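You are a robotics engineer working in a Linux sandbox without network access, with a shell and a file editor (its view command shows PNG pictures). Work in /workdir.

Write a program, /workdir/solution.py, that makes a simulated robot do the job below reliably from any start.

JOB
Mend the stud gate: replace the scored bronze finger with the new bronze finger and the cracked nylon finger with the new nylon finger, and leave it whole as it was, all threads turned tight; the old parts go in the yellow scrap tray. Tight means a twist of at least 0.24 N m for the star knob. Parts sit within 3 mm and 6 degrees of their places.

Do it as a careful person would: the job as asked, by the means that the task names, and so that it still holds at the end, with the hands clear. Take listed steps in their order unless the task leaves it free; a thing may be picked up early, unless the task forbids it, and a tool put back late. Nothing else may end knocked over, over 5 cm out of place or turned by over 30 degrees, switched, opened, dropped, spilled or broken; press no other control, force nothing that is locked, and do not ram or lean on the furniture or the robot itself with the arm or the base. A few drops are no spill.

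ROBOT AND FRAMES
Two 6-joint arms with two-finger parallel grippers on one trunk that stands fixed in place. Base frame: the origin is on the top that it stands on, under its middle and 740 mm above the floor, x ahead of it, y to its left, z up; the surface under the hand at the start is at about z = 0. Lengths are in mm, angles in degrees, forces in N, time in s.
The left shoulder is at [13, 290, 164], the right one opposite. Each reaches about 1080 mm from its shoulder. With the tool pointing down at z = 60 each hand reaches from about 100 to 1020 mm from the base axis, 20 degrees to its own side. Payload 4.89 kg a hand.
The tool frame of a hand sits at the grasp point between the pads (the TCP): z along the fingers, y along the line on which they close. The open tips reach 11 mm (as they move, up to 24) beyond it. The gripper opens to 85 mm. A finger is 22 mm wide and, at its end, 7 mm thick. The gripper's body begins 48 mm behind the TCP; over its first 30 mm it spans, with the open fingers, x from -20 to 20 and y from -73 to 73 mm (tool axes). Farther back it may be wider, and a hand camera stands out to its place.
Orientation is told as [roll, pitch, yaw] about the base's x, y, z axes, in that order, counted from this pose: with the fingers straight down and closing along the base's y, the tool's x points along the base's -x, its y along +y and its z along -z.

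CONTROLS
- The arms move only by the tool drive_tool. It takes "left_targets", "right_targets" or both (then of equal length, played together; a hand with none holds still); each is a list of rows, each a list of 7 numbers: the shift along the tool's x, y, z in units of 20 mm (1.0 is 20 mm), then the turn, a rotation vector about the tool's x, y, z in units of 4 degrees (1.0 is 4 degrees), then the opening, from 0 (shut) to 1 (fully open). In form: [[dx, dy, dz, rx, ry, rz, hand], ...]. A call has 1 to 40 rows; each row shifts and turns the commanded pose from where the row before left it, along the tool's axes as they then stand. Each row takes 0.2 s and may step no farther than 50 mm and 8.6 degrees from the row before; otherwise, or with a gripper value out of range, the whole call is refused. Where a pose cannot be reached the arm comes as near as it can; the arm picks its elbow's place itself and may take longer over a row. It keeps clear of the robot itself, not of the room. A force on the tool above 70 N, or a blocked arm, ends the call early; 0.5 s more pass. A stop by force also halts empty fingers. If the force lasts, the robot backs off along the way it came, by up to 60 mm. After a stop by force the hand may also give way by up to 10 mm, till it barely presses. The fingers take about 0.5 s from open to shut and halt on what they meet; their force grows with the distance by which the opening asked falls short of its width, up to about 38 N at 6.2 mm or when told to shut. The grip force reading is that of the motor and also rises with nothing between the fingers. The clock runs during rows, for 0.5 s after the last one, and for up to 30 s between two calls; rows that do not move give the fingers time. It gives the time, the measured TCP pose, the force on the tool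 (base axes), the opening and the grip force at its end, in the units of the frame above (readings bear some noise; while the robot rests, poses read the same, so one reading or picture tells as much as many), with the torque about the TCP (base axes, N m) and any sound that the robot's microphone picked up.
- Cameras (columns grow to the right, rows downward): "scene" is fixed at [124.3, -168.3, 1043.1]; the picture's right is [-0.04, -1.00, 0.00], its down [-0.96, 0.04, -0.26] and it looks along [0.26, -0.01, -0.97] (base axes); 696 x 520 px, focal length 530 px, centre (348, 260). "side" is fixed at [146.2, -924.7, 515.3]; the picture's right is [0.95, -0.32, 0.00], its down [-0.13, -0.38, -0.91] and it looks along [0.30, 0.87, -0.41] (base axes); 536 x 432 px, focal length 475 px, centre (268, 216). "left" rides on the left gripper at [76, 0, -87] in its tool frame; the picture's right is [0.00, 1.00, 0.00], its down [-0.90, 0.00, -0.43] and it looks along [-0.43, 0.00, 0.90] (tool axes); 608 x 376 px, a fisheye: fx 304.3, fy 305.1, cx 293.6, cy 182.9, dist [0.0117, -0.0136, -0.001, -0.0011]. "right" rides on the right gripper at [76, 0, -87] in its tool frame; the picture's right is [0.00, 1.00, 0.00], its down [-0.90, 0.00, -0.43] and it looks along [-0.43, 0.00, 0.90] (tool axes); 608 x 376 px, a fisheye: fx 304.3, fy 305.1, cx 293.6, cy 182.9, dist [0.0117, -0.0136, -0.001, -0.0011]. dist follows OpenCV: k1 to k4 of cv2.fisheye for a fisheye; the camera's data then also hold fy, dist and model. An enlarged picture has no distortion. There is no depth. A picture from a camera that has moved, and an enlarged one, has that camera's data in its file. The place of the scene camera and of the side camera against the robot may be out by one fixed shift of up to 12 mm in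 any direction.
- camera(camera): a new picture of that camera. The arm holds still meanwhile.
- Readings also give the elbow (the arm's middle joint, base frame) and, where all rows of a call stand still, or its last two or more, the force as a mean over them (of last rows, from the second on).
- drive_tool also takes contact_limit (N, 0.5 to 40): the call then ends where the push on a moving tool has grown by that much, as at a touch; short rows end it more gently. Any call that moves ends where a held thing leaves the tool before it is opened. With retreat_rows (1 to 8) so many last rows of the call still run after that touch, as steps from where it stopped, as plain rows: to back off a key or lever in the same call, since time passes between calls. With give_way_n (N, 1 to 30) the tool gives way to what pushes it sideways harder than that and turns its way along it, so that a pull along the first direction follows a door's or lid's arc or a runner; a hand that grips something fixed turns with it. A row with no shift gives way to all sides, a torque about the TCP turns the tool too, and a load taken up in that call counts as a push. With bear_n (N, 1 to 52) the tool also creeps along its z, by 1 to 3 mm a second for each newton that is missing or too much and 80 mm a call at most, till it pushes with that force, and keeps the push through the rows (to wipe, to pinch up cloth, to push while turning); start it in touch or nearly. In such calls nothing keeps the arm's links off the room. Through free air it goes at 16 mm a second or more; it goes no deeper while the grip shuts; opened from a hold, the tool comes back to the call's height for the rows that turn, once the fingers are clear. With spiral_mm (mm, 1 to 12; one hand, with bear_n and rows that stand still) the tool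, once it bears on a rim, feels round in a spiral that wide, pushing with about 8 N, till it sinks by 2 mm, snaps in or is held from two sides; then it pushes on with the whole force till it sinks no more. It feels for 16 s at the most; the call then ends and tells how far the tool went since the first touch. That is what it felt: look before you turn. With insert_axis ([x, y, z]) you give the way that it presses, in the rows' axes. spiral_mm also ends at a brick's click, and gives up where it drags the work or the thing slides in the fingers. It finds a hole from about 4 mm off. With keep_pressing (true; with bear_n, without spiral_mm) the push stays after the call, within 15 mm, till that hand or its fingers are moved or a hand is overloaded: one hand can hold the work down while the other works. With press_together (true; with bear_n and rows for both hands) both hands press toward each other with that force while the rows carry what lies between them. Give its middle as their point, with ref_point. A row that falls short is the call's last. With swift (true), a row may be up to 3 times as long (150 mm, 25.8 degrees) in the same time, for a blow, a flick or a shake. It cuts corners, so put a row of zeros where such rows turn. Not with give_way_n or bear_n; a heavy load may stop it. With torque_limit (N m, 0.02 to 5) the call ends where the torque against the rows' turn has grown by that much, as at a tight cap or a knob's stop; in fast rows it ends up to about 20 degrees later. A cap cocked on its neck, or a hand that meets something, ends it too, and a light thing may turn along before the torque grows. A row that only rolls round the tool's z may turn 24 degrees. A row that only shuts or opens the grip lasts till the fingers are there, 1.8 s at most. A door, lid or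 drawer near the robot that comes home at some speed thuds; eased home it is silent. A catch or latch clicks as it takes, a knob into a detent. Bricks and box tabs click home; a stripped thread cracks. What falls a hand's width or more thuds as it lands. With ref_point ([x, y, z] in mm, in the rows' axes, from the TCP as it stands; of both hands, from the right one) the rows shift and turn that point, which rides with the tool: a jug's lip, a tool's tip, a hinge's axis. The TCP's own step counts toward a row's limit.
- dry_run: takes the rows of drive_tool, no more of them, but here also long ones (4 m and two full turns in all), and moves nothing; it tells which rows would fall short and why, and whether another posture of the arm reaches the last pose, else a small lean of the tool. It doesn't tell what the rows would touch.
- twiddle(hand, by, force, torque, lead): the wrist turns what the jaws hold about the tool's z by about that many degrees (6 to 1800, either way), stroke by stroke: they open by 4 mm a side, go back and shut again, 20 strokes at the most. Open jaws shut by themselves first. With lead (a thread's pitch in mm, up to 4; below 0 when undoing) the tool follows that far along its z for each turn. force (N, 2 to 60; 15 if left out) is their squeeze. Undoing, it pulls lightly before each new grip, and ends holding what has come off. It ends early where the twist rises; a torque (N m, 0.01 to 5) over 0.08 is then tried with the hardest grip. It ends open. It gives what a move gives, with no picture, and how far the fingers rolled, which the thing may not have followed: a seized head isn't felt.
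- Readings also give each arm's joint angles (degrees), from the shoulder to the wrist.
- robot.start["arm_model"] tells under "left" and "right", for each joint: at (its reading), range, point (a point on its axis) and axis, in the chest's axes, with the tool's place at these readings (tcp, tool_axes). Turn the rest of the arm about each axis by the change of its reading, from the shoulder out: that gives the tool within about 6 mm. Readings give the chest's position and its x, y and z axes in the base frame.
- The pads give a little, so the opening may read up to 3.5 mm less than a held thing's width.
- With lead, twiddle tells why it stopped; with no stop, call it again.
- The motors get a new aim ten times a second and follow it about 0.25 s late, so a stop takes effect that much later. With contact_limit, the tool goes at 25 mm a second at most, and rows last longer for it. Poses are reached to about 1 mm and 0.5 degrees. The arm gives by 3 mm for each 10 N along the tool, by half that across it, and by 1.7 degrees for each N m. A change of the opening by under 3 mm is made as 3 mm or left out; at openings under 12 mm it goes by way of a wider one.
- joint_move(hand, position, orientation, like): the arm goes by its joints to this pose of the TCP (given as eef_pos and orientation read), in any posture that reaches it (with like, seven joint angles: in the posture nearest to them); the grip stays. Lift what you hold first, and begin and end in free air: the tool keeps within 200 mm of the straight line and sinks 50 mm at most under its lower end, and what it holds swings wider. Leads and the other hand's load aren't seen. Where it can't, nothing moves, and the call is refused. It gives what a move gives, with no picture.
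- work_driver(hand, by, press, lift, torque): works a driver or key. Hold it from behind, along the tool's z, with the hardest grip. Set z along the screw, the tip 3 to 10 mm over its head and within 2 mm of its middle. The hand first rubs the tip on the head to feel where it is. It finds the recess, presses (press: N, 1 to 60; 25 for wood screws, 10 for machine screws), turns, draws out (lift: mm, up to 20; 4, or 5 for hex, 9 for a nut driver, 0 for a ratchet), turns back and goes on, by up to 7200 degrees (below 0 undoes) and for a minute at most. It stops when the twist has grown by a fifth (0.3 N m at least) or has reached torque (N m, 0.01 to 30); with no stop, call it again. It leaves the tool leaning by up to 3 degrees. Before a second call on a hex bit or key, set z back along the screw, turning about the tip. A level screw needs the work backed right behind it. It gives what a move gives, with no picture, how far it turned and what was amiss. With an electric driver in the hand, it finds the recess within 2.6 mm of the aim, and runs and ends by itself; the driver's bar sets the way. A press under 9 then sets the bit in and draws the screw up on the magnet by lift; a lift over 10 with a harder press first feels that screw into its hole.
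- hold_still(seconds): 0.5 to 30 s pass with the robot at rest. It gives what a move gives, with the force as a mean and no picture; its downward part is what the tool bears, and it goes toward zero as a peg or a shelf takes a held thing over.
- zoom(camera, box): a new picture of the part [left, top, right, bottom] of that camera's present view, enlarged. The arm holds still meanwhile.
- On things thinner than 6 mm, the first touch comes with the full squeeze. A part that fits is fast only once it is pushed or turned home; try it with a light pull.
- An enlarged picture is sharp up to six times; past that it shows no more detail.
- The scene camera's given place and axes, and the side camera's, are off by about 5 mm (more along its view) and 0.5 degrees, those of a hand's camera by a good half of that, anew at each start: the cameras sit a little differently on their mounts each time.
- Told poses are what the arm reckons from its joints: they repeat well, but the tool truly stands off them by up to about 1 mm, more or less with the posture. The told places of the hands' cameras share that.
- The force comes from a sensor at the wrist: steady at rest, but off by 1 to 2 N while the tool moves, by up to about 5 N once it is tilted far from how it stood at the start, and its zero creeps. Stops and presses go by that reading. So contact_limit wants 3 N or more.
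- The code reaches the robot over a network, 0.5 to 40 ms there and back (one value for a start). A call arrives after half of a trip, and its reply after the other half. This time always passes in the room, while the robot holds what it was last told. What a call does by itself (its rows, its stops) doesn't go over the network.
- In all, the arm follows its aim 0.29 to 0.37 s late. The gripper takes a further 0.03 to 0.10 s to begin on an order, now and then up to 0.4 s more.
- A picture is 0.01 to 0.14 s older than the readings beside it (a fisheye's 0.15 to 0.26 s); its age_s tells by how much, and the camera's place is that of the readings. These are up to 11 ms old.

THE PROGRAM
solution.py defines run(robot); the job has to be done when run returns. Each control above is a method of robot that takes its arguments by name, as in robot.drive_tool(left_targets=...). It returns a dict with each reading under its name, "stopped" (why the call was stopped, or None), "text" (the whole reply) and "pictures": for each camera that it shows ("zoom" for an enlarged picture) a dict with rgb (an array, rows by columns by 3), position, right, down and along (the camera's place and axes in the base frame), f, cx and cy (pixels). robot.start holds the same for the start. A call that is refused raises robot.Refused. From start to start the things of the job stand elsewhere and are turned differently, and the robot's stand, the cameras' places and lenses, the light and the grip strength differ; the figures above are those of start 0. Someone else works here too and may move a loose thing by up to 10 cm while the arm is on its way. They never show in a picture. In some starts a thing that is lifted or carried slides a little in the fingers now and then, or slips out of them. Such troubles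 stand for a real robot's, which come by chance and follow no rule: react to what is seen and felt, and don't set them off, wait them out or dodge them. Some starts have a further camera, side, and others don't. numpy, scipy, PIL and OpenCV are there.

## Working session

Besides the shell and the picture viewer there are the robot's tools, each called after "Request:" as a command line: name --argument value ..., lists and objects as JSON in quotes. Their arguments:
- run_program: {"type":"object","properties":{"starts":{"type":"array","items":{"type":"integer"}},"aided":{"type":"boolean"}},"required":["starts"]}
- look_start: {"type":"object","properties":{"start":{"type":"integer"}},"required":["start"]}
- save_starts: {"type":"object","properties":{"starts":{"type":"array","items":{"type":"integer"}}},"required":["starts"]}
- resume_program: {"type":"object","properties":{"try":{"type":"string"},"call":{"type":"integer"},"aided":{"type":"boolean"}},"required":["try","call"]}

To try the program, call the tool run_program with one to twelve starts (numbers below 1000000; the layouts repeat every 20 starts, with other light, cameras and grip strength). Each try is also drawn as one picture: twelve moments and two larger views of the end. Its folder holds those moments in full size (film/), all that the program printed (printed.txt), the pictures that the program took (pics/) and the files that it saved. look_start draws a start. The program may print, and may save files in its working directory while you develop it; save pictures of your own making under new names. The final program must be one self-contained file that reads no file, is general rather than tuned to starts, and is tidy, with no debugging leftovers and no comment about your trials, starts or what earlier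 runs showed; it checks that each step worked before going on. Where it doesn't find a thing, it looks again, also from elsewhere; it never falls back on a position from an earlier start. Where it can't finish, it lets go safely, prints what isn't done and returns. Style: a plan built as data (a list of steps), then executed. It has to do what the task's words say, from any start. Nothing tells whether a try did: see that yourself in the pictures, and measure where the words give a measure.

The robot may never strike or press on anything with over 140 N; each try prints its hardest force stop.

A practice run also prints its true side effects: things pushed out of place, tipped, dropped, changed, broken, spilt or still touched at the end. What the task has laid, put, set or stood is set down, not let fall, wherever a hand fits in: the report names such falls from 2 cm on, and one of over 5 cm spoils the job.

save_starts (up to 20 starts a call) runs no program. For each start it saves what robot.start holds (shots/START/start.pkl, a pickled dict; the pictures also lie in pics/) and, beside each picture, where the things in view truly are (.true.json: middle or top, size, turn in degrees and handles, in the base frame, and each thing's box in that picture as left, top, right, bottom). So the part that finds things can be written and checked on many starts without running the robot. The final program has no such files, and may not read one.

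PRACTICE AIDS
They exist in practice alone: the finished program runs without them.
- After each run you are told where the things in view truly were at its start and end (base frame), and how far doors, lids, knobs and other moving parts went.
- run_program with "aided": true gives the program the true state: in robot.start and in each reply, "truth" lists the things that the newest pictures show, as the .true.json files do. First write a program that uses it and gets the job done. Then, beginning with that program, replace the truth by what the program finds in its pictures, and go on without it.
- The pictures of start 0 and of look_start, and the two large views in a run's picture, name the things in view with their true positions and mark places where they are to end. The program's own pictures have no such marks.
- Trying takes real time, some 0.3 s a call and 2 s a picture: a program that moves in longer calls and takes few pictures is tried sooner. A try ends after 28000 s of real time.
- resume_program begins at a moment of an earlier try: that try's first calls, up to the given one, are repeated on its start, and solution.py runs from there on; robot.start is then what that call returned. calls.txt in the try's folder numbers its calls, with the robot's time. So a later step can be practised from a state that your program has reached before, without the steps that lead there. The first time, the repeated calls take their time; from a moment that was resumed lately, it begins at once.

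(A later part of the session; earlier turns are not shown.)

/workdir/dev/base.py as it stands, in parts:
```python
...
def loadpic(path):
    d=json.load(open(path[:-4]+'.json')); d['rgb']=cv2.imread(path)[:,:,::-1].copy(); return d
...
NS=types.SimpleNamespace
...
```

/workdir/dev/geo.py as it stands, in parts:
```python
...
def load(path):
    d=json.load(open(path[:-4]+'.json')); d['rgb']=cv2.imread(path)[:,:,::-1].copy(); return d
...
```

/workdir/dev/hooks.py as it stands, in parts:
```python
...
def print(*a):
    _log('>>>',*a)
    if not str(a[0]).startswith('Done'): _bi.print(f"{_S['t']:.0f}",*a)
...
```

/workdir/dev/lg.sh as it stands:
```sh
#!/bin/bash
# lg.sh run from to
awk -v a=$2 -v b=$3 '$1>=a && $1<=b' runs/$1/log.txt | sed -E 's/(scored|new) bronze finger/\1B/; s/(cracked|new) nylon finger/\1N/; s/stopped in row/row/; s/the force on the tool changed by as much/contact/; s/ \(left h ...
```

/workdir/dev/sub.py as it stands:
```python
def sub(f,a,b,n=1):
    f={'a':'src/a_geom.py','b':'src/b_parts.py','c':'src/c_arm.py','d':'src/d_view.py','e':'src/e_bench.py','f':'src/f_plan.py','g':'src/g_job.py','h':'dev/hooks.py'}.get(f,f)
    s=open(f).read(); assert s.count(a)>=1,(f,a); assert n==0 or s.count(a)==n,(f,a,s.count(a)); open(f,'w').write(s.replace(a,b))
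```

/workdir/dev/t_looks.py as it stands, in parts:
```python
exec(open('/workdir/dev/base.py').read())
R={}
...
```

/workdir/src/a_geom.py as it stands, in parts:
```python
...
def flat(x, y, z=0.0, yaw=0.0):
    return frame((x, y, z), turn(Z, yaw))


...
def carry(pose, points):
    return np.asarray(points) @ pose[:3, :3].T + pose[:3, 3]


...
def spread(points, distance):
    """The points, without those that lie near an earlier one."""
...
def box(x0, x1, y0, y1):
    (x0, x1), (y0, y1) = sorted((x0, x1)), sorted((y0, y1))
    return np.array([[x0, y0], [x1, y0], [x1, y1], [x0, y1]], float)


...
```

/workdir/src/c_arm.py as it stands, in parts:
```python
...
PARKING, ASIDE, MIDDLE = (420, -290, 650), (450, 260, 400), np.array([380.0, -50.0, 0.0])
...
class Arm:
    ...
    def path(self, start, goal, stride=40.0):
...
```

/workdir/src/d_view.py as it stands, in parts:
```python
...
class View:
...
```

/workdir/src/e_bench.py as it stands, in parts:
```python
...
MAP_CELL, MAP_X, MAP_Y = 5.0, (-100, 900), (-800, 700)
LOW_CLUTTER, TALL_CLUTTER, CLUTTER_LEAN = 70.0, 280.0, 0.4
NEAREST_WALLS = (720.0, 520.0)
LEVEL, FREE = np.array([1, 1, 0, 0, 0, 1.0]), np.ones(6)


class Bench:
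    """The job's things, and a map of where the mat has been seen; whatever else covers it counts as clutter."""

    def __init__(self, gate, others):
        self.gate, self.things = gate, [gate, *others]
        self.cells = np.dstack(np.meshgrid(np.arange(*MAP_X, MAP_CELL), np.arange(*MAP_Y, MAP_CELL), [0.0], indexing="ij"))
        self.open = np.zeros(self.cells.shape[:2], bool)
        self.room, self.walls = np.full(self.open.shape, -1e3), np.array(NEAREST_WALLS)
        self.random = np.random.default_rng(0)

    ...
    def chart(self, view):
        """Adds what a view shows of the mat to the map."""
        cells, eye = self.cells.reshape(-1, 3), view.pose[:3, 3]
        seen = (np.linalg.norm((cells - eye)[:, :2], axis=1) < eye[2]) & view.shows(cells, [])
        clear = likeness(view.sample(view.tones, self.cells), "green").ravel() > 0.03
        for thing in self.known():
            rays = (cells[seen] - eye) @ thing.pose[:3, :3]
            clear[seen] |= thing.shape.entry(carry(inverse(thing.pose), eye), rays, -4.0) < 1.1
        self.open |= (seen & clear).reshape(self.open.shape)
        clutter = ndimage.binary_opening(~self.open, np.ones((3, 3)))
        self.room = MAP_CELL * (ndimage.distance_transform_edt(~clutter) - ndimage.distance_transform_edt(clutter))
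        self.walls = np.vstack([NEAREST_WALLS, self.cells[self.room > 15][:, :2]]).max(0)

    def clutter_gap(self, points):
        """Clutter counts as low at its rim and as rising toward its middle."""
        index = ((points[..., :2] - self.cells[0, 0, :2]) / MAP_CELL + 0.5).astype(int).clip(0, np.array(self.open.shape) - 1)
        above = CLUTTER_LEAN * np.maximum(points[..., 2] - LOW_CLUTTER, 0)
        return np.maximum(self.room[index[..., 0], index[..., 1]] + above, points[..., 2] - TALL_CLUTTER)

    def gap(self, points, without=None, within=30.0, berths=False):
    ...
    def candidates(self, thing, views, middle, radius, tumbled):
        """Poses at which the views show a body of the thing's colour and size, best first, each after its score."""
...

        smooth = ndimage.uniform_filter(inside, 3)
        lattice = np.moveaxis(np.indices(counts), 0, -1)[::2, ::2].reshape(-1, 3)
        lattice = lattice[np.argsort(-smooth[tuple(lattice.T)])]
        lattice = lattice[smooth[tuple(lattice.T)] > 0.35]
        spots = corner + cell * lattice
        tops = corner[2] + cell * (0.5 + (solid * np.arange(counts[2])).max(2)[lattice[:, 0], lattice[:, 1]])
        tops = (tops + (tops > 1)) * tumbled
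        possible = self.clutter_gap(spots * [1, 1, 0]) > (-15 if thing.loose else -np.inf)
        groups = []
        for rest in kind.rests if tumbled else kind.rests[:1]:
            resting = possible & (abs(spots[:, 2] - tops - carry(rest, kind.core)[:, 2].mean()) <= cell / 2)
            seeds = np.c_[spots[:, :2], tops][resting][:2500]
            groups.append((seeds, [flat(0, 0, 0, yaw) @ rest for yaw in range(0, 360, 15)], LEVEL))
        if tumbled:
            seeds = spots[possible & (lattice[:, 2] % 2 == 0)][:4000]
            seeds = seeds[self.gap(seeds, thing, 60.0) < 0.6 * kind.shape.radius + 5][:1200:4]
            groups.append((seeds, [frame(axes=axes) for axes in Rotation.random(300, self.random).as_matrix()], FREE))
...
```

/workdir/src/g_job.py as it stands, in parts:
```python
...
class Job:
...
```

View /workdir/runs/031_start53/film.png

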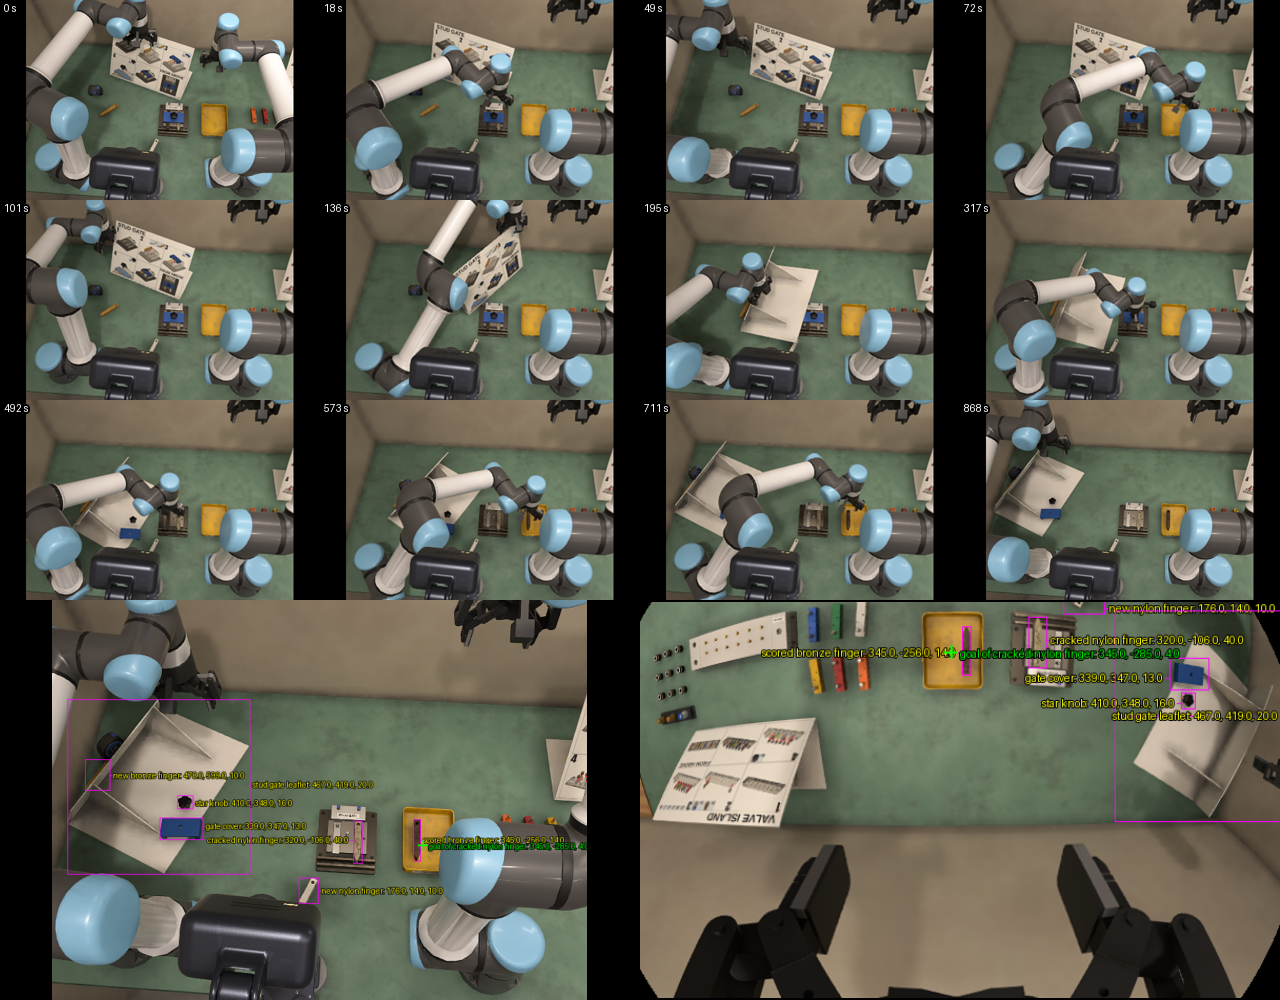

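```bash
cd /workdir && grep -n "" runs/031_start53/moves.txt | sed -n '40,100p' | cut -c1-520
```

```text
40:      move via [379.0 248.8 160.0]-23 [379.1 248.8 160.0]7 [379.1 248.7 160.0]37 [379.1 248.7 160.0]60 [379.1 248.7 160.0]60 {'rest': 1}
41:  86.3 #40 14 [378.9, 249.1, 160.3] [0.0, 0.0, 59.9] J [6.5, -16.0, 0.0, 131.7, 115.7, 90.0, 66.4] E [-56.9, 426.1, 573.1] 
42:      move via [375.0 251.0 140.1]60 [366.7 255.2 100.0]60 {'rest': 1}
43:  92.0 #42 5 [366.7, 255.5, 100.9] [0.0, 0.0, 59.9] J [5.5, -12.5, 0.0, 139.5, 127.0, 90.0, 65.4] E [-31.9, 422.0, 579.1] 
44:      move via [366.7 255.3 100.2]52 [366.7 255.3 100.2]22 [366.7 255.3 100.1]-8 [366.7 255.2 100.0]-30 [366.7 255.2 100.0]-30 {'rest': 1}
45:  95.6 #44 14 [366.7, 255.4, 100.7] [-0.2, 0.0, -29.8] J [5.4, -12.5, 0.0, 139.5, 127.0, 89.9, -24.4] E [-31.9, 422.0, 579.1] 
46:      move via [387.0 257.0 105.9]-36 [467.9 264.1 128.7]-62 [548.9 271.1 151.5]-88 [629.8 278.1 174.3]-114 [650.0 279.8 180.0]-120 {'rest': 1}
47: 101.5 #46 16 [650.3, 279.7, 180.4] [-0.3, 0.0, -119.8] J [0.7, 17.7, 0.0, 94.2, 111.7, 90.2, -119.1] E [189.0, 410.9, 569.1] 
48:      move via [650.1 279.8 177.6]-112 [650.1 279.8 171.5]-82 [650.0 279.8 160.0]-60 [650.0 279.8 160.0]-60 {'rest': 1}
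49: 104.3 #48 10 [650.1, 279.5, 160.5] [0.1, 0.1, -59.8] J [0.7, 18.7, 0.0, 96.1, 114.7, 90.2, -59.1] E [195.9, 410.7, 567.1] 
50:      move via [650.1 279.7 168.2]-60 {'contact_limit': 20}
51: 105.4 #50 1 [650.2, 279.6, 168.3] [0.1, 0.1, -59.8] J [0.7, 18.2, 0.0, 95.4, 113.6, 90.2, -59.2] E [193.0, 411.1, 567.9] 
52:      move via [650.1 279.7 183.5]-52 [650.0 279.8 223.8]-20 [650.0 279.8 229.1]12 [650.0 279.8 205.4]44 [650.0 279.8 180.0]60 {'rest': 1}
53: 109.5 #51 17 [650.3, 279.6, 180.0] [-0.2, -0.1, 59.9] J [0.6, 17.5, 0.0, 94.6, 112.3, 90.0, 60.5] E [188.1, 412.0, 569.0] 
54:      move via [650.1 279.8 221.0]60 {'contact_limit': 20}
55: 117.7 #53 2 [650.0, 279.5, 220.7] [-0.2, -0.1, 59.8] J [0.6, 15.7, 0.0, 90.8, 106.6, 90.0, 60.4] E [175.2, 412.1, 573.1] 
56:      move via [638.4 261.5 266.8]60 [591.4 188.6 278.2]60 [544.5 115.6 244.5]60 [509.2 60.9 178.0]60 [509.2 60.9 178.0]60 {'rest': 1}
57: 121.4 #54 15 [509.0, 60.9, 177.9] [-0.2, -0.1, 59.8] J [25.2, 13.5, 0.0, 100.2, 113.9, 90.1, 85.1] E [147.0, 370.9, 577.0] 
58:      move via [509.2 60.9 173.0]52 [509.2 60.9 153.0]22 [509.2 60.9 133.0]-8 [509.2 60.9 118.0]-30 [509.2 60.9 118.0]-30 {'rest': 1}
59: 125.0 #56 14 [509.5, 60.7, 118.0] [0.1, 0.4, -29.8] J [25.2, 17.7, 0.0, 104.4, 121.7, 90.1, -4.5] E [173.8, 358.9, 568.9] 
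60:      move via [509.3 60.8 140.0]-30 {'contact_limit': 20}
61: 126.9 #58 1 [509.2, 60.6, 140.0] [0.1, 0.3, -29.7] J [25.2, 16.1, 0.0, 102.8, 118.6, 90.1, -4.5] E [163.9, 363.0, 571.9] 
62:      move via [521.1 45.2 193.4]-37 [568.4 -17.3 307.9]-65 [615.7 -79.8 301.5]-92 [663.0 -142.3 262.0]-120 [663.0 -142.3 240.0]-120 {'rest': 1}
63: 131.2 #59 18 [662.8, -142.0, 239.5] [-0.2, 0.1, -120.2] J [33.6, 49.8, 0.0, 33.8, 83.3, 90.1, -86.6] E [326.0, 234.1, 438.0] 
64:      move via [664.6 -142.8 238.1]-112 [671.2 -144.9 231.2]-81 [677.8 -147.1 252.3]-50 [684.4 -149.3 258.3]-18 [691.1 -151.5 251.4]13 [697.7 -153.6 231.5]44 [701.0 -154.7 200.0]60 {'rest': 1}
65: 136.1 #61 25 [688.5, -141.1, 268.5] [-0.3, 3.5, 19.5] J [31.7, 62.6, 0.0, 4.2, 64.9, 87.1, 51.2] E [377.0, 214.7, 359.0] stopped in row 22 (left hand): the force on the tool passed its limit at 105 N (the readings are from after the stop); the commanded pose is now the measured one
66:      move via [688.5 -141.1 282.5]20 {'contact_limit': 20}
67: 137.1 #62 1 [688.0, -141.4, 282.3] [-0.5, 1.7, 25.2] J [32.2, 63.2, 0.0, 1.1, 63.8, 88.3, 57.4] E [378.0, 212.0, 356.1] 
68:      move via [675.3 -143.6 271.7]30 [624.3 -152.2 213.2]50 [598.8 -156.5 180.0]60 {'rest': 1}
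69: 138.8 #63 9 [639.9, -150.1, 265.1] [-0.9, -1.1, 36.1] J [35.3, 46.5, 0.0, 36.3, 84.1, 90.8, 71.3] E [308.1, 235.8, 456.2] stopped in row 6 (left hand): the force on the tool passed its limit at 101 N (the readings are from after the stop); the commanded pose is now the measured one
70:      move via [622.6 -140.1 258.1]38 [553.3 -100.1 234.1]44 [484.0 -60.0 206.0]50 [414.7 -20.0 174.0]57 [380.0 0.0 160.0]60 {'rest': 1}
71: 143.0 #64 17 [373.4, -13.9, 162.5] [0.1, 1.2, 62.5] J [39.1, 9.2, 0.0, 108.0, 117.4, 88.8, 101.6] E [108.1, 372.1, 584.1] 
72:      move via [351.7 -12.2 162.2]62 [265.0 -5.2 160.9]61 [200.0 0.0 160.0]60 [200.0 0.0 160.0]60 {'rest': 1}
73: 145.8 #65 10 [200.0, 0.3, 159.8] [-0.3, -0.1, 60.1] J [54.0, -3.2, 0.0, 121.7, 118.7, 90.2, 114.1] E [39.9, 435.2, 587.7] 
74:      move via [200.0 0.1 159.9]53 [200.0 0.1 160.0]23 [200.0 0.0 160.0]-7 [200.0 0.0 160.0]-30 [200.0 0.0 160.0]-30 {'rest': 1}
75: 149.4 #67 14 [200.0, 0.3, 159.5] [-0.1, -0.1, -29.9] J [53.9, -3.1, 0.0, 121.6, 118.6, 90.0, 24.0] E [41.1, 434.8, 588.2] 
76:      move via [200.0 0.1 159.9]-37 [200.0 0.1 159.9]-67 [200.0 0.0 160.0]-97 [200.0 0.0 160.0]-120 [200.0 0.0 160.0]-120 {'rest': 1}
77: 153.0 #69 14 [199.8, 0.2, 159.8] [0.2, 0.0, -119.9] J [54.0, -3.2, 0.0, 121.6, 118.6, 90.1, -65.9] E [41.1, 434.8, 588.2] 
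78:      move via [191.7 4.9 146.6]-120 [175.2 14.4 120.0]-120 {'rest': 1}
79: 165.8 #71 5 [174.9, 14.3, 120.0] [0.2, 0.0, -119.8] J [55.7, -2.8, 0.0, 128.1, 125.5, 90.1, -64.2] E [43.1, 432.8, 589.2] 
80:      move via [175.1 14.4 118.0]-127 [175.2 14.4 110.0]-157 [175.2 14.4 102.0]-187 [175.2 14.4 100.0]-195 {'rest': 1}
81: 169.1 #73 12 [175.2, 14.4, 100.0] [0.0, -0.1, 165.0] J [55.6, -0.6, 0.0, 129.6, 128.9, 90.0, -139.4] E [52.1, 419.9, 588.9] 
82:      move via [195.6 12.9 107.1]-195 [277.0 7.0 135.3]-195 [358.5 1.1 163.5]-195 [440.0 -4.8 191.8]-195 [521.5 -10.7 220.0]-195 [521.5 -10.7 220.0]-195 {'rest': 1}
83: 173.9 #75 19 [521.8, -12.4, 220.1] [0.0, -0.1, 165.1] J [30.9, 19.3, 0.0, 85.9, 105.1, 90.0, -164.1] E [177.0, 342.0, 564.9] 
84:      move via [525.4 -10.1 228.0]-187 [540.8 -5.6 282.0]-157 [556.2 -1.1 300.0]-127 [560.0 0.0 300.0]-120 {'rest': 1}
85: 177.1 #77 12 [560.1, -0.9, 300.2] [0.1, 0.0, -120.0] J [28.3, 20.4, 0.0, 72.7, 93.2, 90.0, -91.7] E [186.8, 344.0, 563.0] 
86:      move via [556.8 -1.1 299.7]-112 [544.0 -4.6 292.4]-82 [531.1 -8.1 253.0]-52 [521.5 -10.7 200.0]-30 [521.5 -10.7 200.0]-30 {'rest': 1}
87: 180.7 #79 14 [521.9, -11.7, 200.6] [0.2, 0.0, -30.1] J [30.9, 19.9, 0.0, 88.0, 108.0, 90.2, 0.8] E [181.1, 339.9, 564.0] 
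88:      move via [509.8 4.1 196.8]-38 [462.6 64.4 183.4]-68 [415.4 124.7 170.0]-98 [380.0 170.0 160.0]-120 [380.0 170.0 160.0]-120 {'rest': 1}
89: 194.5 #81 14 [380.0, 169.6, 160.8] [-0.1, 0.3, -120.1] J [19.0, -8.6, 0.0, 126.2, 117.6, 90.3, -101.2] E [-2.1, 434.0, 584.2] 
90:      move via [380.0 169.9 160.2]-113 [380.0 169.9 160.1]-83 [380.0 170.0 160.1]-53 [380.0 170.0 160.0]-30 [380.0 170.0 160.0]-30 {'rest': 1}
91: 198.1 #83 14 [380.2, 168.9, 160.5] [0.0, 0.0, -30.0] J [18.9, -8.5, 0.0, 126.2, 117.6, 90.0, -11.2] E [-2.1, 434.0, 584.2] 
92:      move via [380.1 169.7 160.1]-22 [380.0 169.8 160.1]7 [380.0 169.9 160.0]37 [380.0 170.0 160.0]60 [380.0 170.0 160.0]60 {'rest': 1}
93: 201.7 #85 14 [380.3, 169.2, 160.2] [0.1, 0.1, 60.0] J [18.8, -8.5, 0.0, 126.2, 117.5, 89.9, 78.8] E [-2.1, 434.0, 584.2] 
94:      move via [360.1 169.8 160.1]60 [280.0 169.9 160.0]60 [200.0 170.0 160.0]60 [200.0 170.0 160.0]60 {'rest': 1}
95: 214.5 #87 11 [200.8, 169.9, 160.3] [0.1, 0.1, 60.0] J [32.7, -30.7, 0.0, 139.6, 108.8, 89.9, 92.6] E [-126.2, 531.0, 530.0] 
96:      move via [200.2 170.0 160.1]52 [200.1 170.0 160.1]22 [200.1 170.0 160.0]-8 [200.0 170.0 160.0]-30 [200.0 170.0 160.0]-30 {'rest': 1}
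97: 218.1 #89 14 [200.7, 169.7, 160.8] [0.0, 0.1, -30.1] J [32.8, -30.6, 0.0, 139.5, 108.7, 90.0, 2.8] E [-126.2, 531.0, 530.0] 
98:      move via [200.2 169.9 160.2]-38 [200.1 169.9 160.1]-68 [200.1 170.0 160.1]-98 [200.0 170.0 160.0]-120 [200.0 170.0 160.0]-120 {'rest': 1}
99: 221.8 #91 14 [200.7, 169.6, 160.5] [-0.1, 0.1, -120.1] J [32.9, -30.6, 0.0, 139.5, 108.8, 90.1, -87.2] E [-125.0, 531.0, 529.8] 
100:      move via [197.1 150.4 152.6]-120 [184.6 72.3 122.6]-120 [175.3 13.7 100.0]-120 [175.3 13.7 100.0]-120 {'rest': 1}
```

```bash
cd /workdir && cat dev/base.py; ls runs | tr '\n' ' '; ls shots | tr '\n' ' '; python - <<'E'
import json,glob
for s in range(20):
    d={}
    for f in glob.glob(f'shots/{s}/pics/*.true.json'):
        j=json.load(open(f))
        for t in (j if isinstance(j,list) else j.get('things',[])): d[t['name']]=t
    g=lambda n: [round(x) for x in d[n].get('centre',d[n].get('top'))[:2]]+[round(d[n].get('yaw',0)+90)] if n in d else None
    print(s,'B',g('new bronze finger'),'N',g('new nylon finger'),'gate',g('star knob'),'leaf',g('stud gate leaflet'),d['stud gate leaflet'].get('size'),'tape',g('tape measure'))
E
```

```text
import pickle,sys,json,glob,time,types
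sys.path.insert(0,'/workdir/dev'); from mont import mont
for f in sorted(glob.glob('/workdir/src/*.py')): exec(compile(open(f).read(),f,'exec'))
np.set_printoptions(precision=2,suppress=True,linewidth=200)
def loadpic(path):
    d=json.load(open(path[:-4]+'.json')); d['rgb']=cv2.imread(path)[:,:,::-1].copy(); return d
def draw(view,movers,things,scale=1,gamma=.7):
    im=(255*(view.rgb[:,:,::-1]/255)**gamma).astype(np.uint8); im=cv2.resize(im,None,fx=scale,fy=scale,interpolation=cv2.INTER_CUBIC)
    for m in movers:
        for u in view.project(view.edges(m,things)[0]): cv2.circle(im,(int((u[0]*scale-.5)*4),int((u[1]*scale-.5)*4)),3,(0,0,255),-1,cv2.LINE_AA,2)
    return im
def truth(tr,name): return [t for t in tr if t['name']==name][0]
NS=types.SimpleNamespace
_ST=pickle.load(open('/workdir/shots/0/start.pkl','rb'))
def loadsearch(path):
    d=pickle.load(open(path,'rb')); job=Job(NS(start=_ST)); job.arm.pose=job.arm.aim=d['arm']
    by={t.name:t for t in job.bench.things}; by['arm']=job.arm
    for n,(p,b) in d['things'].items(): by[n].bearer=None; by[n].local=p
    for n,(p,b) in d['things'].items():
        if b in by: by[n].ride(by[b])
    views=[]; cam=job.hand_camera; cam.mount=d['mount']; cam.calibrated=True
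    for x in d['views']:
        cam.mat_tone=x['tone'].copy(); job.arm.pose=x['arm']; job.arm.opening=x['opening']
        views.append(View(x['pic']|{'rgb':cv2.imdecode(np.frombuffer(x['png'],np.uint8),1)},cam))
    job.arm.pose=d['arm']; B=job.bench
    B.open=np.unpackbits(d['open'])[:B.open.size].reshape(B.open.shape)>0 if 'open' in d else cv2.imread(path[:path.rindex('/')]+'/map.png',0)[::-1,::-1]>0
    for v in views: B.chart(v)
    return job,by[d['name']],views,d
002_start0 003_start0 004_start0 005_start0 006_start0 007_start0 008_start0 008_start1 008_start2 008_start3 008_start4 008_start5 009_start0 009_start3 009_start4 009_start5 009_start7 009_start9 010_start20 010_start21 010_start22 010_start23 010_start24 010_start25 010_start26 010_start27 010_start28 010_start29 010_start30 010_start31 011_start20 012_start20 013_start20 014_start20 015_start20 016_start20 016_start21 017_start21 018_start21 019_start20 020_start21 020_start29 020_start32 020_start33 020_start37 020_start38 021_start10 021_start11 021_start14 021_start15 021_start16 021_start19 022_start12 022_start13 022_start17 022_start18 023_start12 023_start13 023_start17 023_start18 024_start17 025_start13 025_start17 025_start2 025_start5 026_start13 026_start17 026_start2 026_start5 027_start13 027_start17 028_start40 028_start41 028_start42 028_start43 028_start44 028_start45 028_start46 028_start47 028_start48 028_start58 029_start45 030_start43 030_start45 030_start49 030_start50 030_start51 030_start52 030_start53 030_start54 031_start53 0 1 10 11 12 13 14 15 16 17 18 19 2 3 4 5 6 7 8 9 0 B [286, 42, -13] N [421, 129, 237] gate [330, -80, 0] leaf [639, -188, 8] [420.0, 193.0, 265.0] tape [470, 343, 5]
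1 B [281, 23, 267] N [229, -86, 186] gate [330, -180, 0] leaf [588, -296, 8] [420.0, 193.0, 265.0] tape [470, 243, 5]
2 B [340, 182, 216] N [333, 44, 171] gate [280, -130, 0] leaf [584, -64, 4] [420.0, 193.0, 265.0] tape [420, 293, 5]
3 B [400, 55, 147] N [238, 96, 46] gate [330, -80, 0] leaf [628, -13, 3] [420.0, 193.0, 265.0] tape [470, 343, 5]
4 B [418, 157, 171] N [382, -11, 200] gate [330, -130, 0] leaf [646, -220, -7] [420.0, 193.0, 265.0] tape [470, 293, 5]
5 B [351, 26, 180] N [400, 177, 213] gate [330, -80, 0] leaf [580, 32, 3] [420.0, 193.0, 265.0] tape [469, 343, 5]
6 B [202, -20, -39] N [395, 44, -54] gate [330, -80, 0] leaf [621, -65, 4] [420.0, 193.0, 265.0] tape [469, 343, 5]
7 B [218, 61, 188] N [388, 58, 195] gate [330, -80, 0] leaf [616, -22, -8] [420.0, 193.0, 265.0] tape [469, 343, 5]
8 B [422, 113, 207] N [291, 78, 257] gate [330, -130, 0] leaf [631, -172, 3] [420.0, 193.0, 265.0] tape [470, 293, 5]
9 B [267, 200, 218] N [349, 58, -43] gate [330, -80, 0] leaf [599, -128, -9] [420.0, 193.0, 265.0] tape [469, 343, 5]
10 B [229, 49, 177] N [290, 115, 2] gate [330, -80, 0] leaf [612, -102, 12] [420.0, 193.0, 265.0] tape [470, 343, 5]
11 B [429, -14, -56] N [235, -11, 21] gate [330, -130, 0] leaf [612, -19, -7] [420.0, 193.0, 265.0] tape [470, 293, 5]
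12 B [362, 2, -71] N [154, -111, 66] gate [280, -130, 0] leaf [546, -201, 3] [420.0, 193.0, 265.0] tape None
13 B [367, 255, -50] N [176, 14, -23] gate [330, -80, 0] leaf [612, 57, -19] [420.0, 193.0, 265.0] tape [470, 343, 5]
14 B [317, 136, 130] N [368, 51, 6] gate [330, -80, 0] leaf [631, -149, -10] [420.0, 193.0, 265.0] tape [469, 343, 5]
15 B [472, 11, 66] N [370, 239, -16] gate [330, -80, 0] leaf [639, -110, -4] [420.0, 193.0, 265.0] tape [469, 343, 5]
16 B [425, 131, 77] N [322, 218, 163] gate [330, -80, 0] leaf [593, -86, 8] [420.0, 193.0, 265.0] tape [469, 343, 5]
17 B [392, -86, 178] N [279, -47, 5] gate [330, -180, 0] leaf [614, -72, -16] [420.0, 193.0, 265.0] tape [470, 243, 5]
18 B [344, 113, 33] N [177, -4, 112] gate [330, -80, 0] leaf [593, -125, -14] [420.0, 193.0, 265.0] tape [469, 343, 5]
19 B [295, 119, 69] N [415, 20, 132] gate [330, -180, 0] leaf [587, -193, -3] [420.0, 193.0, 265.0] tape [470, 243, 5]
```

```bash
cd /workdir && python - <<'E'
exec(open('dev/sub.py').read())
sub('e','''LOW_CLUTTER, TALL_CLUTTER, CLUTTER_LEAN = 70.0, 280.0, 0.4
''','''LOW_CLUTTER, TALL_CLUTTER, CLUTTER_LEAN = 70.0, 280.0, 0.4
BULKY, SIDE_BERTH = 60.0, 50.0
''')
sub('e','''class Bench:
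''','''def distances_from(region):
    """For each cell of the map, how far it lies outside a region (negative: inside)."""
    return MAP_CELL * (ndimage.distance_transform_edt(~region) - ndimage.distance_transform_edt(region))


class Bench:
''')
sub('e','''        self.room, self.walls = np.full(self.open.shape, -1e3), np.array(NEAREST_WALLS)
''','''        self.room = self.tall_room = np.full(self.open.shape, -1e3)
        self.walls = np.array(NEAREST_WALLS)
''')
sub('e','''        """Adds what a view shows of the mat to the map."""
''','''        """Adds what a view shows of the mat to the map.

        Bulky clutter in the far half counts as tall, and so does all that lies behind it. Only the scene camera tells of this,
        since the hand's camera can see the mat under an overhang.
        """
''')
sub('e','''        clutter = ndimage.binary_opening(~self.open, np.ones((3, 3)))
        self.room = MAP_CELL * (ndimage.distance_transform_edt(~clutter) - ndimage.distance_transform_edt(clutter))
        self.walls = np.vstack([NEAREST_WALLS, self.cells[self.room > 15][:, :2]]).max(0)
''','''        self.room = distances_from(ndimage.binary_opening(~self.open, np.ones((3, 3))))
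        self.walls = np.vstack([NEAREST_WALLS, self.cells[self.room > 15][:, :2]]).max(0)
        if view.camera.arm is None:
            bulky = distances_from((self.room < -BULKY) & (self.cells[..., 0] > MIDDLE[0] + BULKY)) < BULKY
            widened = ndimage.maximum_filter1d(bulky, 2 * int(SIDE_BERTH / MAP_CELL) + 1, axis=1)
            self.tall_room = distances_from(np.maximum.accumulate(widened))
''')
sub('e','''        """Clutter counts as low at its rim and as rising toward its middle."""
        index = ((points[..., :2] - self.cells[0, 0, :2]) / MAP_CELL + 0.5).astype(int).clip(0, np.array(self.open.shape) - 1)
        above = CLUTTER_LEAN * np.maximum(points[..., 2] - LOW_CLUTTER, 0)
        return np.maximum(self.room[index[..., 0], index[..., 1]] + above, points[..., 2] - TALL_CLUTTER)
''','''        """Clutter counts as low at its rim and as rising toward its middle; tall clutter only leans away from the robot."""
        def read(layer, points):
            index = ((points - self.cells[0, 0]) / MAP_CELL + 0.5).astype(int)
            return layer[index[..., 0].clip(0, layer.shape[0] - 1), index[..., 1].clip(0, layer.shape[1] - 1)]

        lean = CLUTTER_LEAN * np.maximum(points[..., 2] - LOW_CLUTTER, 0)
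        beside = np.minimum(read(self.room, points) + lean, read(self.tall_room, points - lean[..., None] * X))
        return np.maximum(beside, points[..., 2] - TALL_CLUTTER)
''')
E
cat > dev/t_tall.py <<'E'
exec(open('/workdir/dev/base.py').read())
import os
ims=[]
runs={}
for r in sorted(glob.glob('/workdir/runs/0[23]*')):
    if os.path.exists(r+'/pics/004_scene.png') and os.path.exists(r+'/pics/002_scene.png'): runs[int(r.split('start')[1])%20]=r
for L in sorted(runs):
    r=runs[L]; job=Job(NS(start=_ST)); B=job.bench
    d={}
    for f in glob.glob(f'/workdir/shots/{L}/pics/*.true.json'):
        j=json.load(open(f))
        for t in (j if isinstance(j,list) else j.get('things',[])): d[t['name']]=t
    for n in sys.argv[1].split(','):
        v=View(loadpic(f'{r}/pics/{n}_scene.png'),job.scene_camera); B.chart(v)
    im=np.zeros(B.open.shape+(3,),np.uint8); im[B.room>0]=(0,140,0); im[B.tall_room<0]+=np.uint8((0,0,160))
    im=cv2.resize(im.transpose(1,0,2),None,fx=1,fy=1,interpolation=0).copy()
    px=lambda p:(int((p[0]-MAP_X[0])/5),int((p[1]-MAP_Y[0])/5))
    t=d['stud gate leaflet']; P=flat(*t['centre'][:2],0,t['yaw']+90)
    cv2.polylines(im,[np.array([px(p) for p in carry(P,np.c_[box(-96,96,-210,210),np.zeros(4)])])],True,(255,255,255))
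    for n in ('new bronze finger','new nylon finger'): cv2.circle(im,px(d[n]['centre']),2,(0,255,255),-1)
    face=carry(P,np.array([[-96+0.47*z,y,z] for z in range(0,266,13) for y in np.linspace(-210,210,22)]))
    im=np.ascontiguousarray(im.transpose(1,0,2)[::-1,::-1]); cv2.putText(im,str(L),(5,195),0,.6,(255,255,255),2); ims.append(im)
    print(L,r[-12:],'face gap max %.0f'%B.clutter_gap(face).max(),'at',face[B.clutter_gap(face).argmax()],'walls',B.walls)
while len(ims)%5: ims.append(0*ims[0])
cv2.imwrite('/tmp/tall.png',np.vstack([np.hstack(ims[i:i+5]) for i in range(0,len(ims),5)]))
E
python dev/t_tall.py 000,002,004
```

```text
0 /028_start40 face gap max 11 at [514.71   6.6    0.  ] walls [780. 535.]
1 /028_start41 face gap max 7 at [ 463.71 -101.4     0.  ] walls [775. 520.]
2 /028_start42 face gap max 15 at [ 501.49 -260.23    0.  ] walls [740. 580.]
3 /030_start43 face gap max 10 at [ 543.12 -227.74    0.  ] walls [795. 635.]
4 /028_start44 face gap max 5 at [ 525.12 -416.74    0.  ] walls [775. 565.]
5 /030_start45 face gap max 5 at [ 495.12 -182.74    0.  ] walls [780. 525.]
6 /028_start46 face gap max 20 at [ 537.09 -241.28    0.  ] walls [800. 630.]
7 /028_start47 face gap max 7 at [ 491.71 -216.6     0.  ] walls [775. 640.]
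8 /028_start48 face gap max -5 at [524.14  32.69   0.  ] walls [770. 560.]
9 /030_start49 face gap max 10 at [ 471.33 -320.4     0.  ] walls [775. 625.]
10 /030_start50 face gap max 7 at [474.44  83.45   0.  ] walls [775. 620.]
11 /030_start51 face gap max -10 at [ 496.   -176.03    0.  ] walls [770. 570.]
12 /030_start52 face gap max 10 at [ 461.12 -415.74    0.  ] walls [740. 565.]
13 /031_start53 face gap max 15 at [472.39 -53.57   0.  ] walls [805. 625.]
14 /030_start54 face gap max -5 at [ 499.99 -339.14    0.  ] walls [720. 625.]
15 /021_start15 face gap max 5 at [ 528.58 -312.79    0.  ] walls [780. 645.]
16 /021_start16 face gap max 5 at [468.71 108.6    0.  ] walls [775. 615.]
17 /027_start17 face gap max 21 at [ 469.71 -249.09   13.  ] walls [810. 520.]
18 /028_start58 face gap max -5 at [ 453.89 -286.13    0.  ] walls [785. 615.]
19 /021_start19 face gap max 5 at [ 480.14 -397.69    0.  ] walls [780. 540.]
```

View /tmp/tall.png

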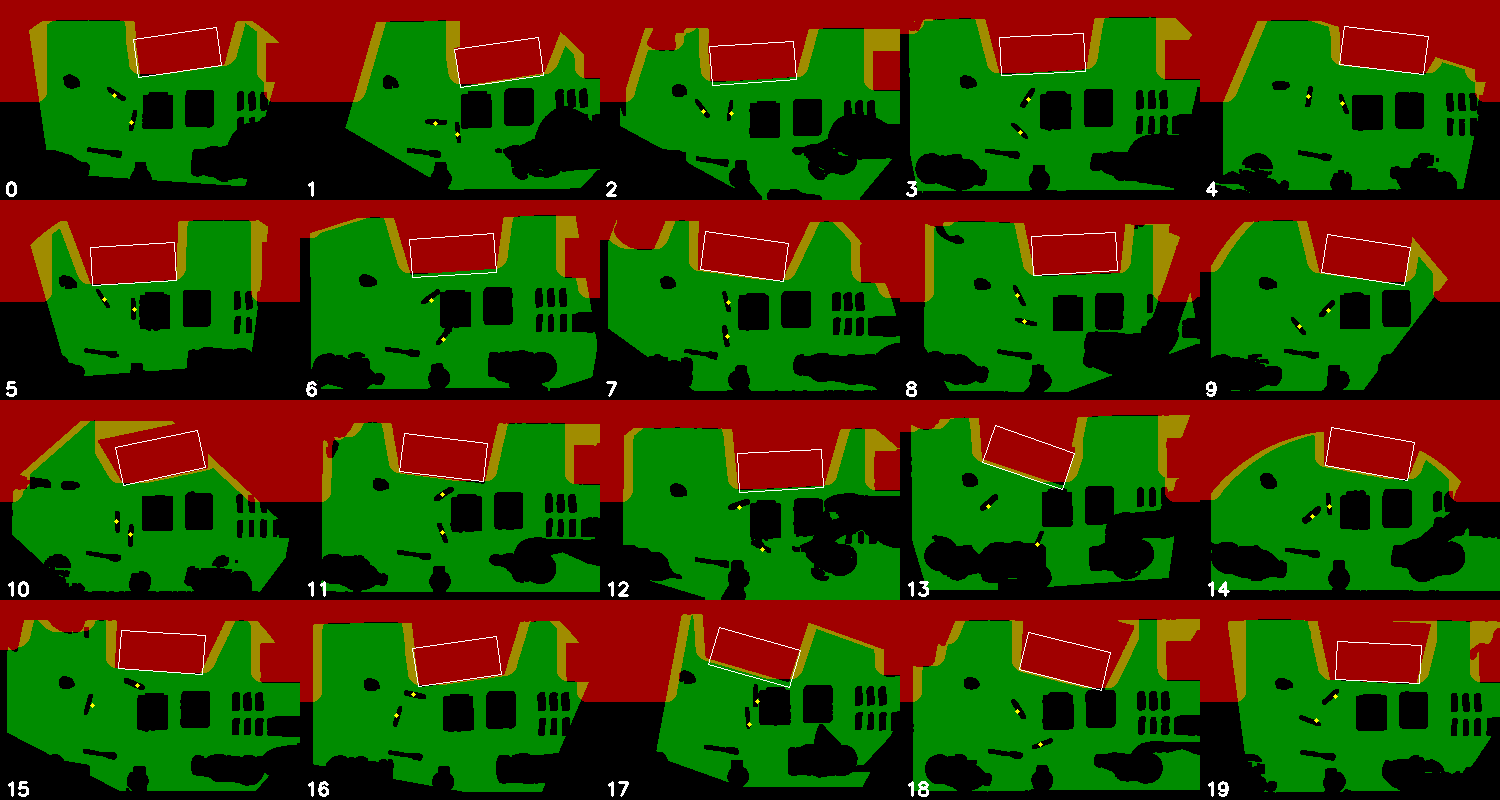

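```bash
cd /workdir && python - <<'E'
exec(open('dev/sub.py').read())
sub('e','''        possible = self.clutter_gap(spots * [1, 1, 0]) > (-15 if thing.loose else -np.inf)
''','''        possible = (read(self.tall_room, spots) > 0) & (read(self.room, spots) > (-15 if thing.loose else -np.inf))
''')
sub('e','''        def read(layer, points):
            index = ((points - self.cells[0, 0]) / MAP_CELL + 0.5).astype(int)
            return layer[index[..., 0].clip(0, layer.shape[0] - 1), index[..., 1].clip(0, layer.shape[1] - 1)]

''','')
sub('e','''class Bench:
''','''def read(layer, points):
    """A map's values under the points."""
    index = ((points[..., :2] - [MAP_X[0], MAP_Y[0]]) / MAP_CELL + 0.5).astype(int).clip(0, np.array(layer.shape) - 1)
    return layer[index[..., 0], index[..., 1]]


class Bench:
''')
E
cat > dev/t_hints.py <<'E'
exec(open('/workdir/dev/base.py').read())
import os
runs=[r for r in sorted(glob.glob('/workdir/runs/0[23]*')) if r.split('/')[-1][:3] in sys.argv[1].split(',') and os.path.exists(r+'/pics/004_scene.png')]
for r in runs:
    L=int(r.split('start')[1])%20; job=Job(NS(start=_ST)); B=job.bench
    d={}
    for f in glob.glob(f'/workdir/shots/{L}/pics/*.true.json'):
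        j=json.load(open(f))
        for t in (j if isinstance(j,list) else j.get('things',[])): d[t['name']]=t
    vs=[View(loadpic(f'{r}/pics/{n}_scene.png'),job.scene_camera) for n in ('000','002','004')]
    for v in vs: B.chart(v)
    out=r[-11:]
    for th,name in ((job.gate,'star knob'),(job.tray,'yellow scrap tray'),(job.new[0],None),(job.new[1],None)):
        t=d[name or th.name]; c=np.array(t['centre'][:2])
        hints=sorted([h for v in vs[1:] for h in B.candidates(th,[v],MIDDLE,450,False)],key=lambda h:-h[0])
        sc={}
        for s,p in hints[::-1]: sc[tuple(p[:2,3])]=s
        hs=spread([p[:3,3]*[1,1,0] for _,p in hints],70)[:4]
        out+=' | '+' '.join(('*' if np.linalg.norm(h[:2]-c)<70 else '(%.0f,%.0f)'%tuple(h[:2]))+'%.2f'%sc[tuple(h[:2])] for h in hs)
        th.pose=flat(*c,0 if name else 10,t['yaw']+90)
    print(out,flush=True)
E
python dev/t_hints.py 028,030 & python dev/t_hints.py 021,022 > /tmp/h2.txt; wait; cat /tmp/h2.txt
```

```text
028_start40 | *0.35 | *0.42 | *0.48 | *0.45 (159,-381)0.37
028_start41 | *0.35 | *0.41 | *0.45 | *0.45 (134,86)0.37
021_start10 | *0.36 | *0.41 | *0.41 | *0.44 (131,-368)0.37 (129,150)0.36
021_start11 | *0.36 | *0.43 | *0.44 | *0.48 (142,141)0.37
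021_start14 | *0.35 | *0.41 | *0.46 | *0.47 (-3,-514)0.42 (134,144)0.38
021_start15 | *0.35 | *0.41 | *0.44 | *0.45 (130,161)0.37 (268,-484)0.35
021_start16 | *0.36 | *0.41 | *0.45 | *0.44 (-66,-494)0.37
021_start19 | *0.37 | *0.42 | *0.47 (309,-307)0.33 | *0.43 (346,-93)0.39
022_start12 | *0.35 | *0.41 | *0.44 | *0.41 (157,-359)0.36 (464,-361)0.36
022_start13 | *0.35 | *0.44 | *0.45 | *0.46 (132,214)0.39
022_start17 | *0.34 | *0.39 | *0.45 | *0.47 (142,58)0.38Traceback (most recent call last):
  File "/workdir/dev/t_hints.py", line 14, in <module>
    t=d[name or th.name]; c=np.array(t['centre'][:2])
      ~^^^^^^^^^^^^^^^^^
KeyError: 'yellow scrap tray'
Traceback (most recent call last):
  File "/workdir/dev/t_hints.py", line 14, in <module>
    t=d[name or th.name]; c=np.array(t['centre'][:2])
      ~^^^^^^^^^^^^^^^^^
KeyError: 'yellow scrap tray'
```

```bash
cd /workdir && sed -i "s/t=d\[name or th.name\];/t=d.get(name or th.name) or d['gate scrap']; t.setdefault('centre',t.get('top'));/" dev/t_hints.py; python dev/t_hints.py 028 & python dev/t_hints.py 030,031 > /tmp/h2.txt; wait; cat /tmp/h2.txt
```

```text
028_start40 | *0.35 | *0.42 | *0.48 | *0.45 (159,-381)0.37
028_start41 | *0.35 | *0.41 | *0.45 | *0.45 (134,86)0.37
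028_start42 | *0.36 | *0.41 | *0.46 | *0.47 (166,-386)0.38 (83,108)0.35
028_start43 | *0.34 | *0.40 | *0.45 | *0.45 (136,202)0.38 (170,-365)0.37
028_start44 | *0.36 | *0.44 | *0.47 | *0.44 (116,93)0.38 (54,-517)0.37
028_start45 | *0.36 | *0.42 | *0.45 | *0.48 (305,-527)0.43 (137,218)0.39
028_start46 | *0.35 | *0.41 | *0.41 | *0.41 (146,219)0.39
028_start47 | *0.35 | *0.42 | *0.43 | *0.45 (297,-514)0.41 (129,160)0.37
028_start48 | *0.36 | *0.43 | *0.47 | *0.46 (117,93)0.37
028_start58 | *0.34 | *0.40 | *0.44 | *0.42 (134,204)0.38 (-60,-446)0.35
030_start43 | *0.34 | *0.40 | *0.45 | *0.45 (136,204)0.37 (170,-365)0.37
030_start45 | *0.36 | *0.42 | *0.45 | *0.48 (305,-527)0.43 (137,218)0.39
030_start49 | *0.36 | *0.44 | *0.46 | *0.42 (136,219)0.38
030_start50 | *0.35 | *0.44 | *0.47 | *0.44 (123,188)0.37
030_start51 | *0.35 | *0.41 | *0.44 | *0.43 (128,142)0.36
030_start52 | *0.33 | *0.38 | *0.43 | *0.39 (167,-321)0.36 (92,108)0.35
030_start53 | *0.34 | *0.42 | *0.43 | (-60,316)0.39 *0.37
030_start54 | *0.34 | *0.39 | *0.40 | *0.44 (25,-492)0.36 (135,150)0.34
031_start53 | *0.34 | *0.42 | *0.43 | (-60,316)0.39 *0.37
```

```bash
cd /workdir && python - <<'E'
import cv2,numpy as np
a=[cv2.imread(f'runs/031_start53/pics/{n}_scene.png') for n in ('000','004')]
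cv2.imwrite('/tmp/a.png',np.hstack(a))
E
dev/lg.sh 030_start52 0 330 | cut -c1-200 | head -40
```

```text
 22.7 #12 search stud gate at [286.4 -139.8 0] q=0.92 [278.7 -129.2 0] yaw 0.4 up [0 0 57.3]
 30.2 #16 refine stud gate x2 q=0.91 col=0.77 [278.7 -129.5 0] yaw 0.4 up [0 0 57.3]
 69.1 #33 search scrap tray at [309.6 -320.1 0] q=0.93 [293.9 -334.4 0] yaw -0.2 up [0 0 57.3]
 76.5 #37 refine scrap tray x2 q=1.00 col=0.95 [293.9 -334.1 0] yaw -0.1 up [0 0 57.3]
 89.5 #43 search newB at [368 1.6 0] q=0.91 [362 3.6 9.6] yaw -70.9 up [0.2 9.9 56.4] TRUE d[0 1.6 -0.4] yaw -71 tilt 0
 101.2 #47 refine newB x2 q=0.99 col=0.94 [360.4 3.1 10] yaw -71 up [0 0 57.3] TRUE d[-1.6 1.1 0] yaw -71 tilt 0
 113.5 #53 search newN at [498.5 3.2 0] q=0.53 [472.3 -189.3 8] yaw -90.3 up [0 57.3 0] TRUE d[318.3 -78.3 -2] yaw 66 tilt 0
 126.6 #57 refine newN x2 q=0.56 col=0.95 [474.6 -191.1 8] yaw 89.3 up [0 -57.3 0] TRUE d[320.6 -80.1 -2] yaw 66 tilt 0
 139.4 #64 search newN at [517.8 -426.5 0] q=0.45 [474.7 -246 8] yaw 89.6 up [0 -57.3 0] TRUE d[320.7 -135 -2] yaw 66 tilt 0
 159.2 #71 search newN at [579.4 11.5 0] q=0.49 [503.3 -170.8 10] yaw 81.9 up [0 0 57.3] TRUE d[349.3 -59.8 0] yaw 66 tilt 0
 175.6 #77 search newN at [380 0 0] q=0.60 [503.2 -83 8] yaw -96.6 up [0 -57.3 0] TRUE d[349.2 28 -2] yaw 66 tilt 0
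 188.1 #81 refine newN x2 q=0.47 col=0.50 [504.7 -82.5 8] yaw 82.9 up [0 57.3 0] TRUE d[350.7 28.5 -2] yaw 66 tilt 0
 198.9 #87 search newN at [200 0 0] q=0.93 [151.9 -110.2 10] yaw 65.2 up [0 0 57.3] TRUE d[-2.1 0.8 0] yaw 66 tilt 0
 213.1 #91 refine newN x2 q=0.97 col=0.97 [152.9 -110.3 10] yaw 65.3 up [0 0 57.3] TRUE d[-1.1 0.7 0] yaw 66 tilt 0
 213.1 #91 gate [278.9 -129.1 0] yaw -0.2 up [0 0 57.3] mount [0.2 1.7 -3.8 0.4 -0.4 0.5] bronze slot 26 walls [740. 575.]
 213.1 #91 >>> Done: find the gate, the tray and the new fingers
 219.6 #95 refine star knob x2 q=0.78 col=0.96 [278.9 -129.2 71] yaw 0.2 up [-0.3 0.3 57.3] TRUE d[-1.1 0.8 -1] yaw 0 tilt 0
 219.6 #95 route grip [0 0 13.9] way [0 0 -1] w36 lean 0/0 -> [260 25 13] yaw 0 up [0 0 1]
 226.2 #98 refine star knob x1 q=0.85 col=0.85 [279.3 -128.8 71] yaw -0.4 up [0 0 57.3] TRUE d[-0.7 1.2 -1] yaw 0 tilt 0
 288.2 #99 twiddle {'hand': 'left', 'by': -1080, 'force': 20, 'torque': 1, 'lead': -1.25} -> [279.9, -129.2, 88.7] op 50.9 F [0, 0, -0.5] T [-0.01, 0.01, -0.01]
```

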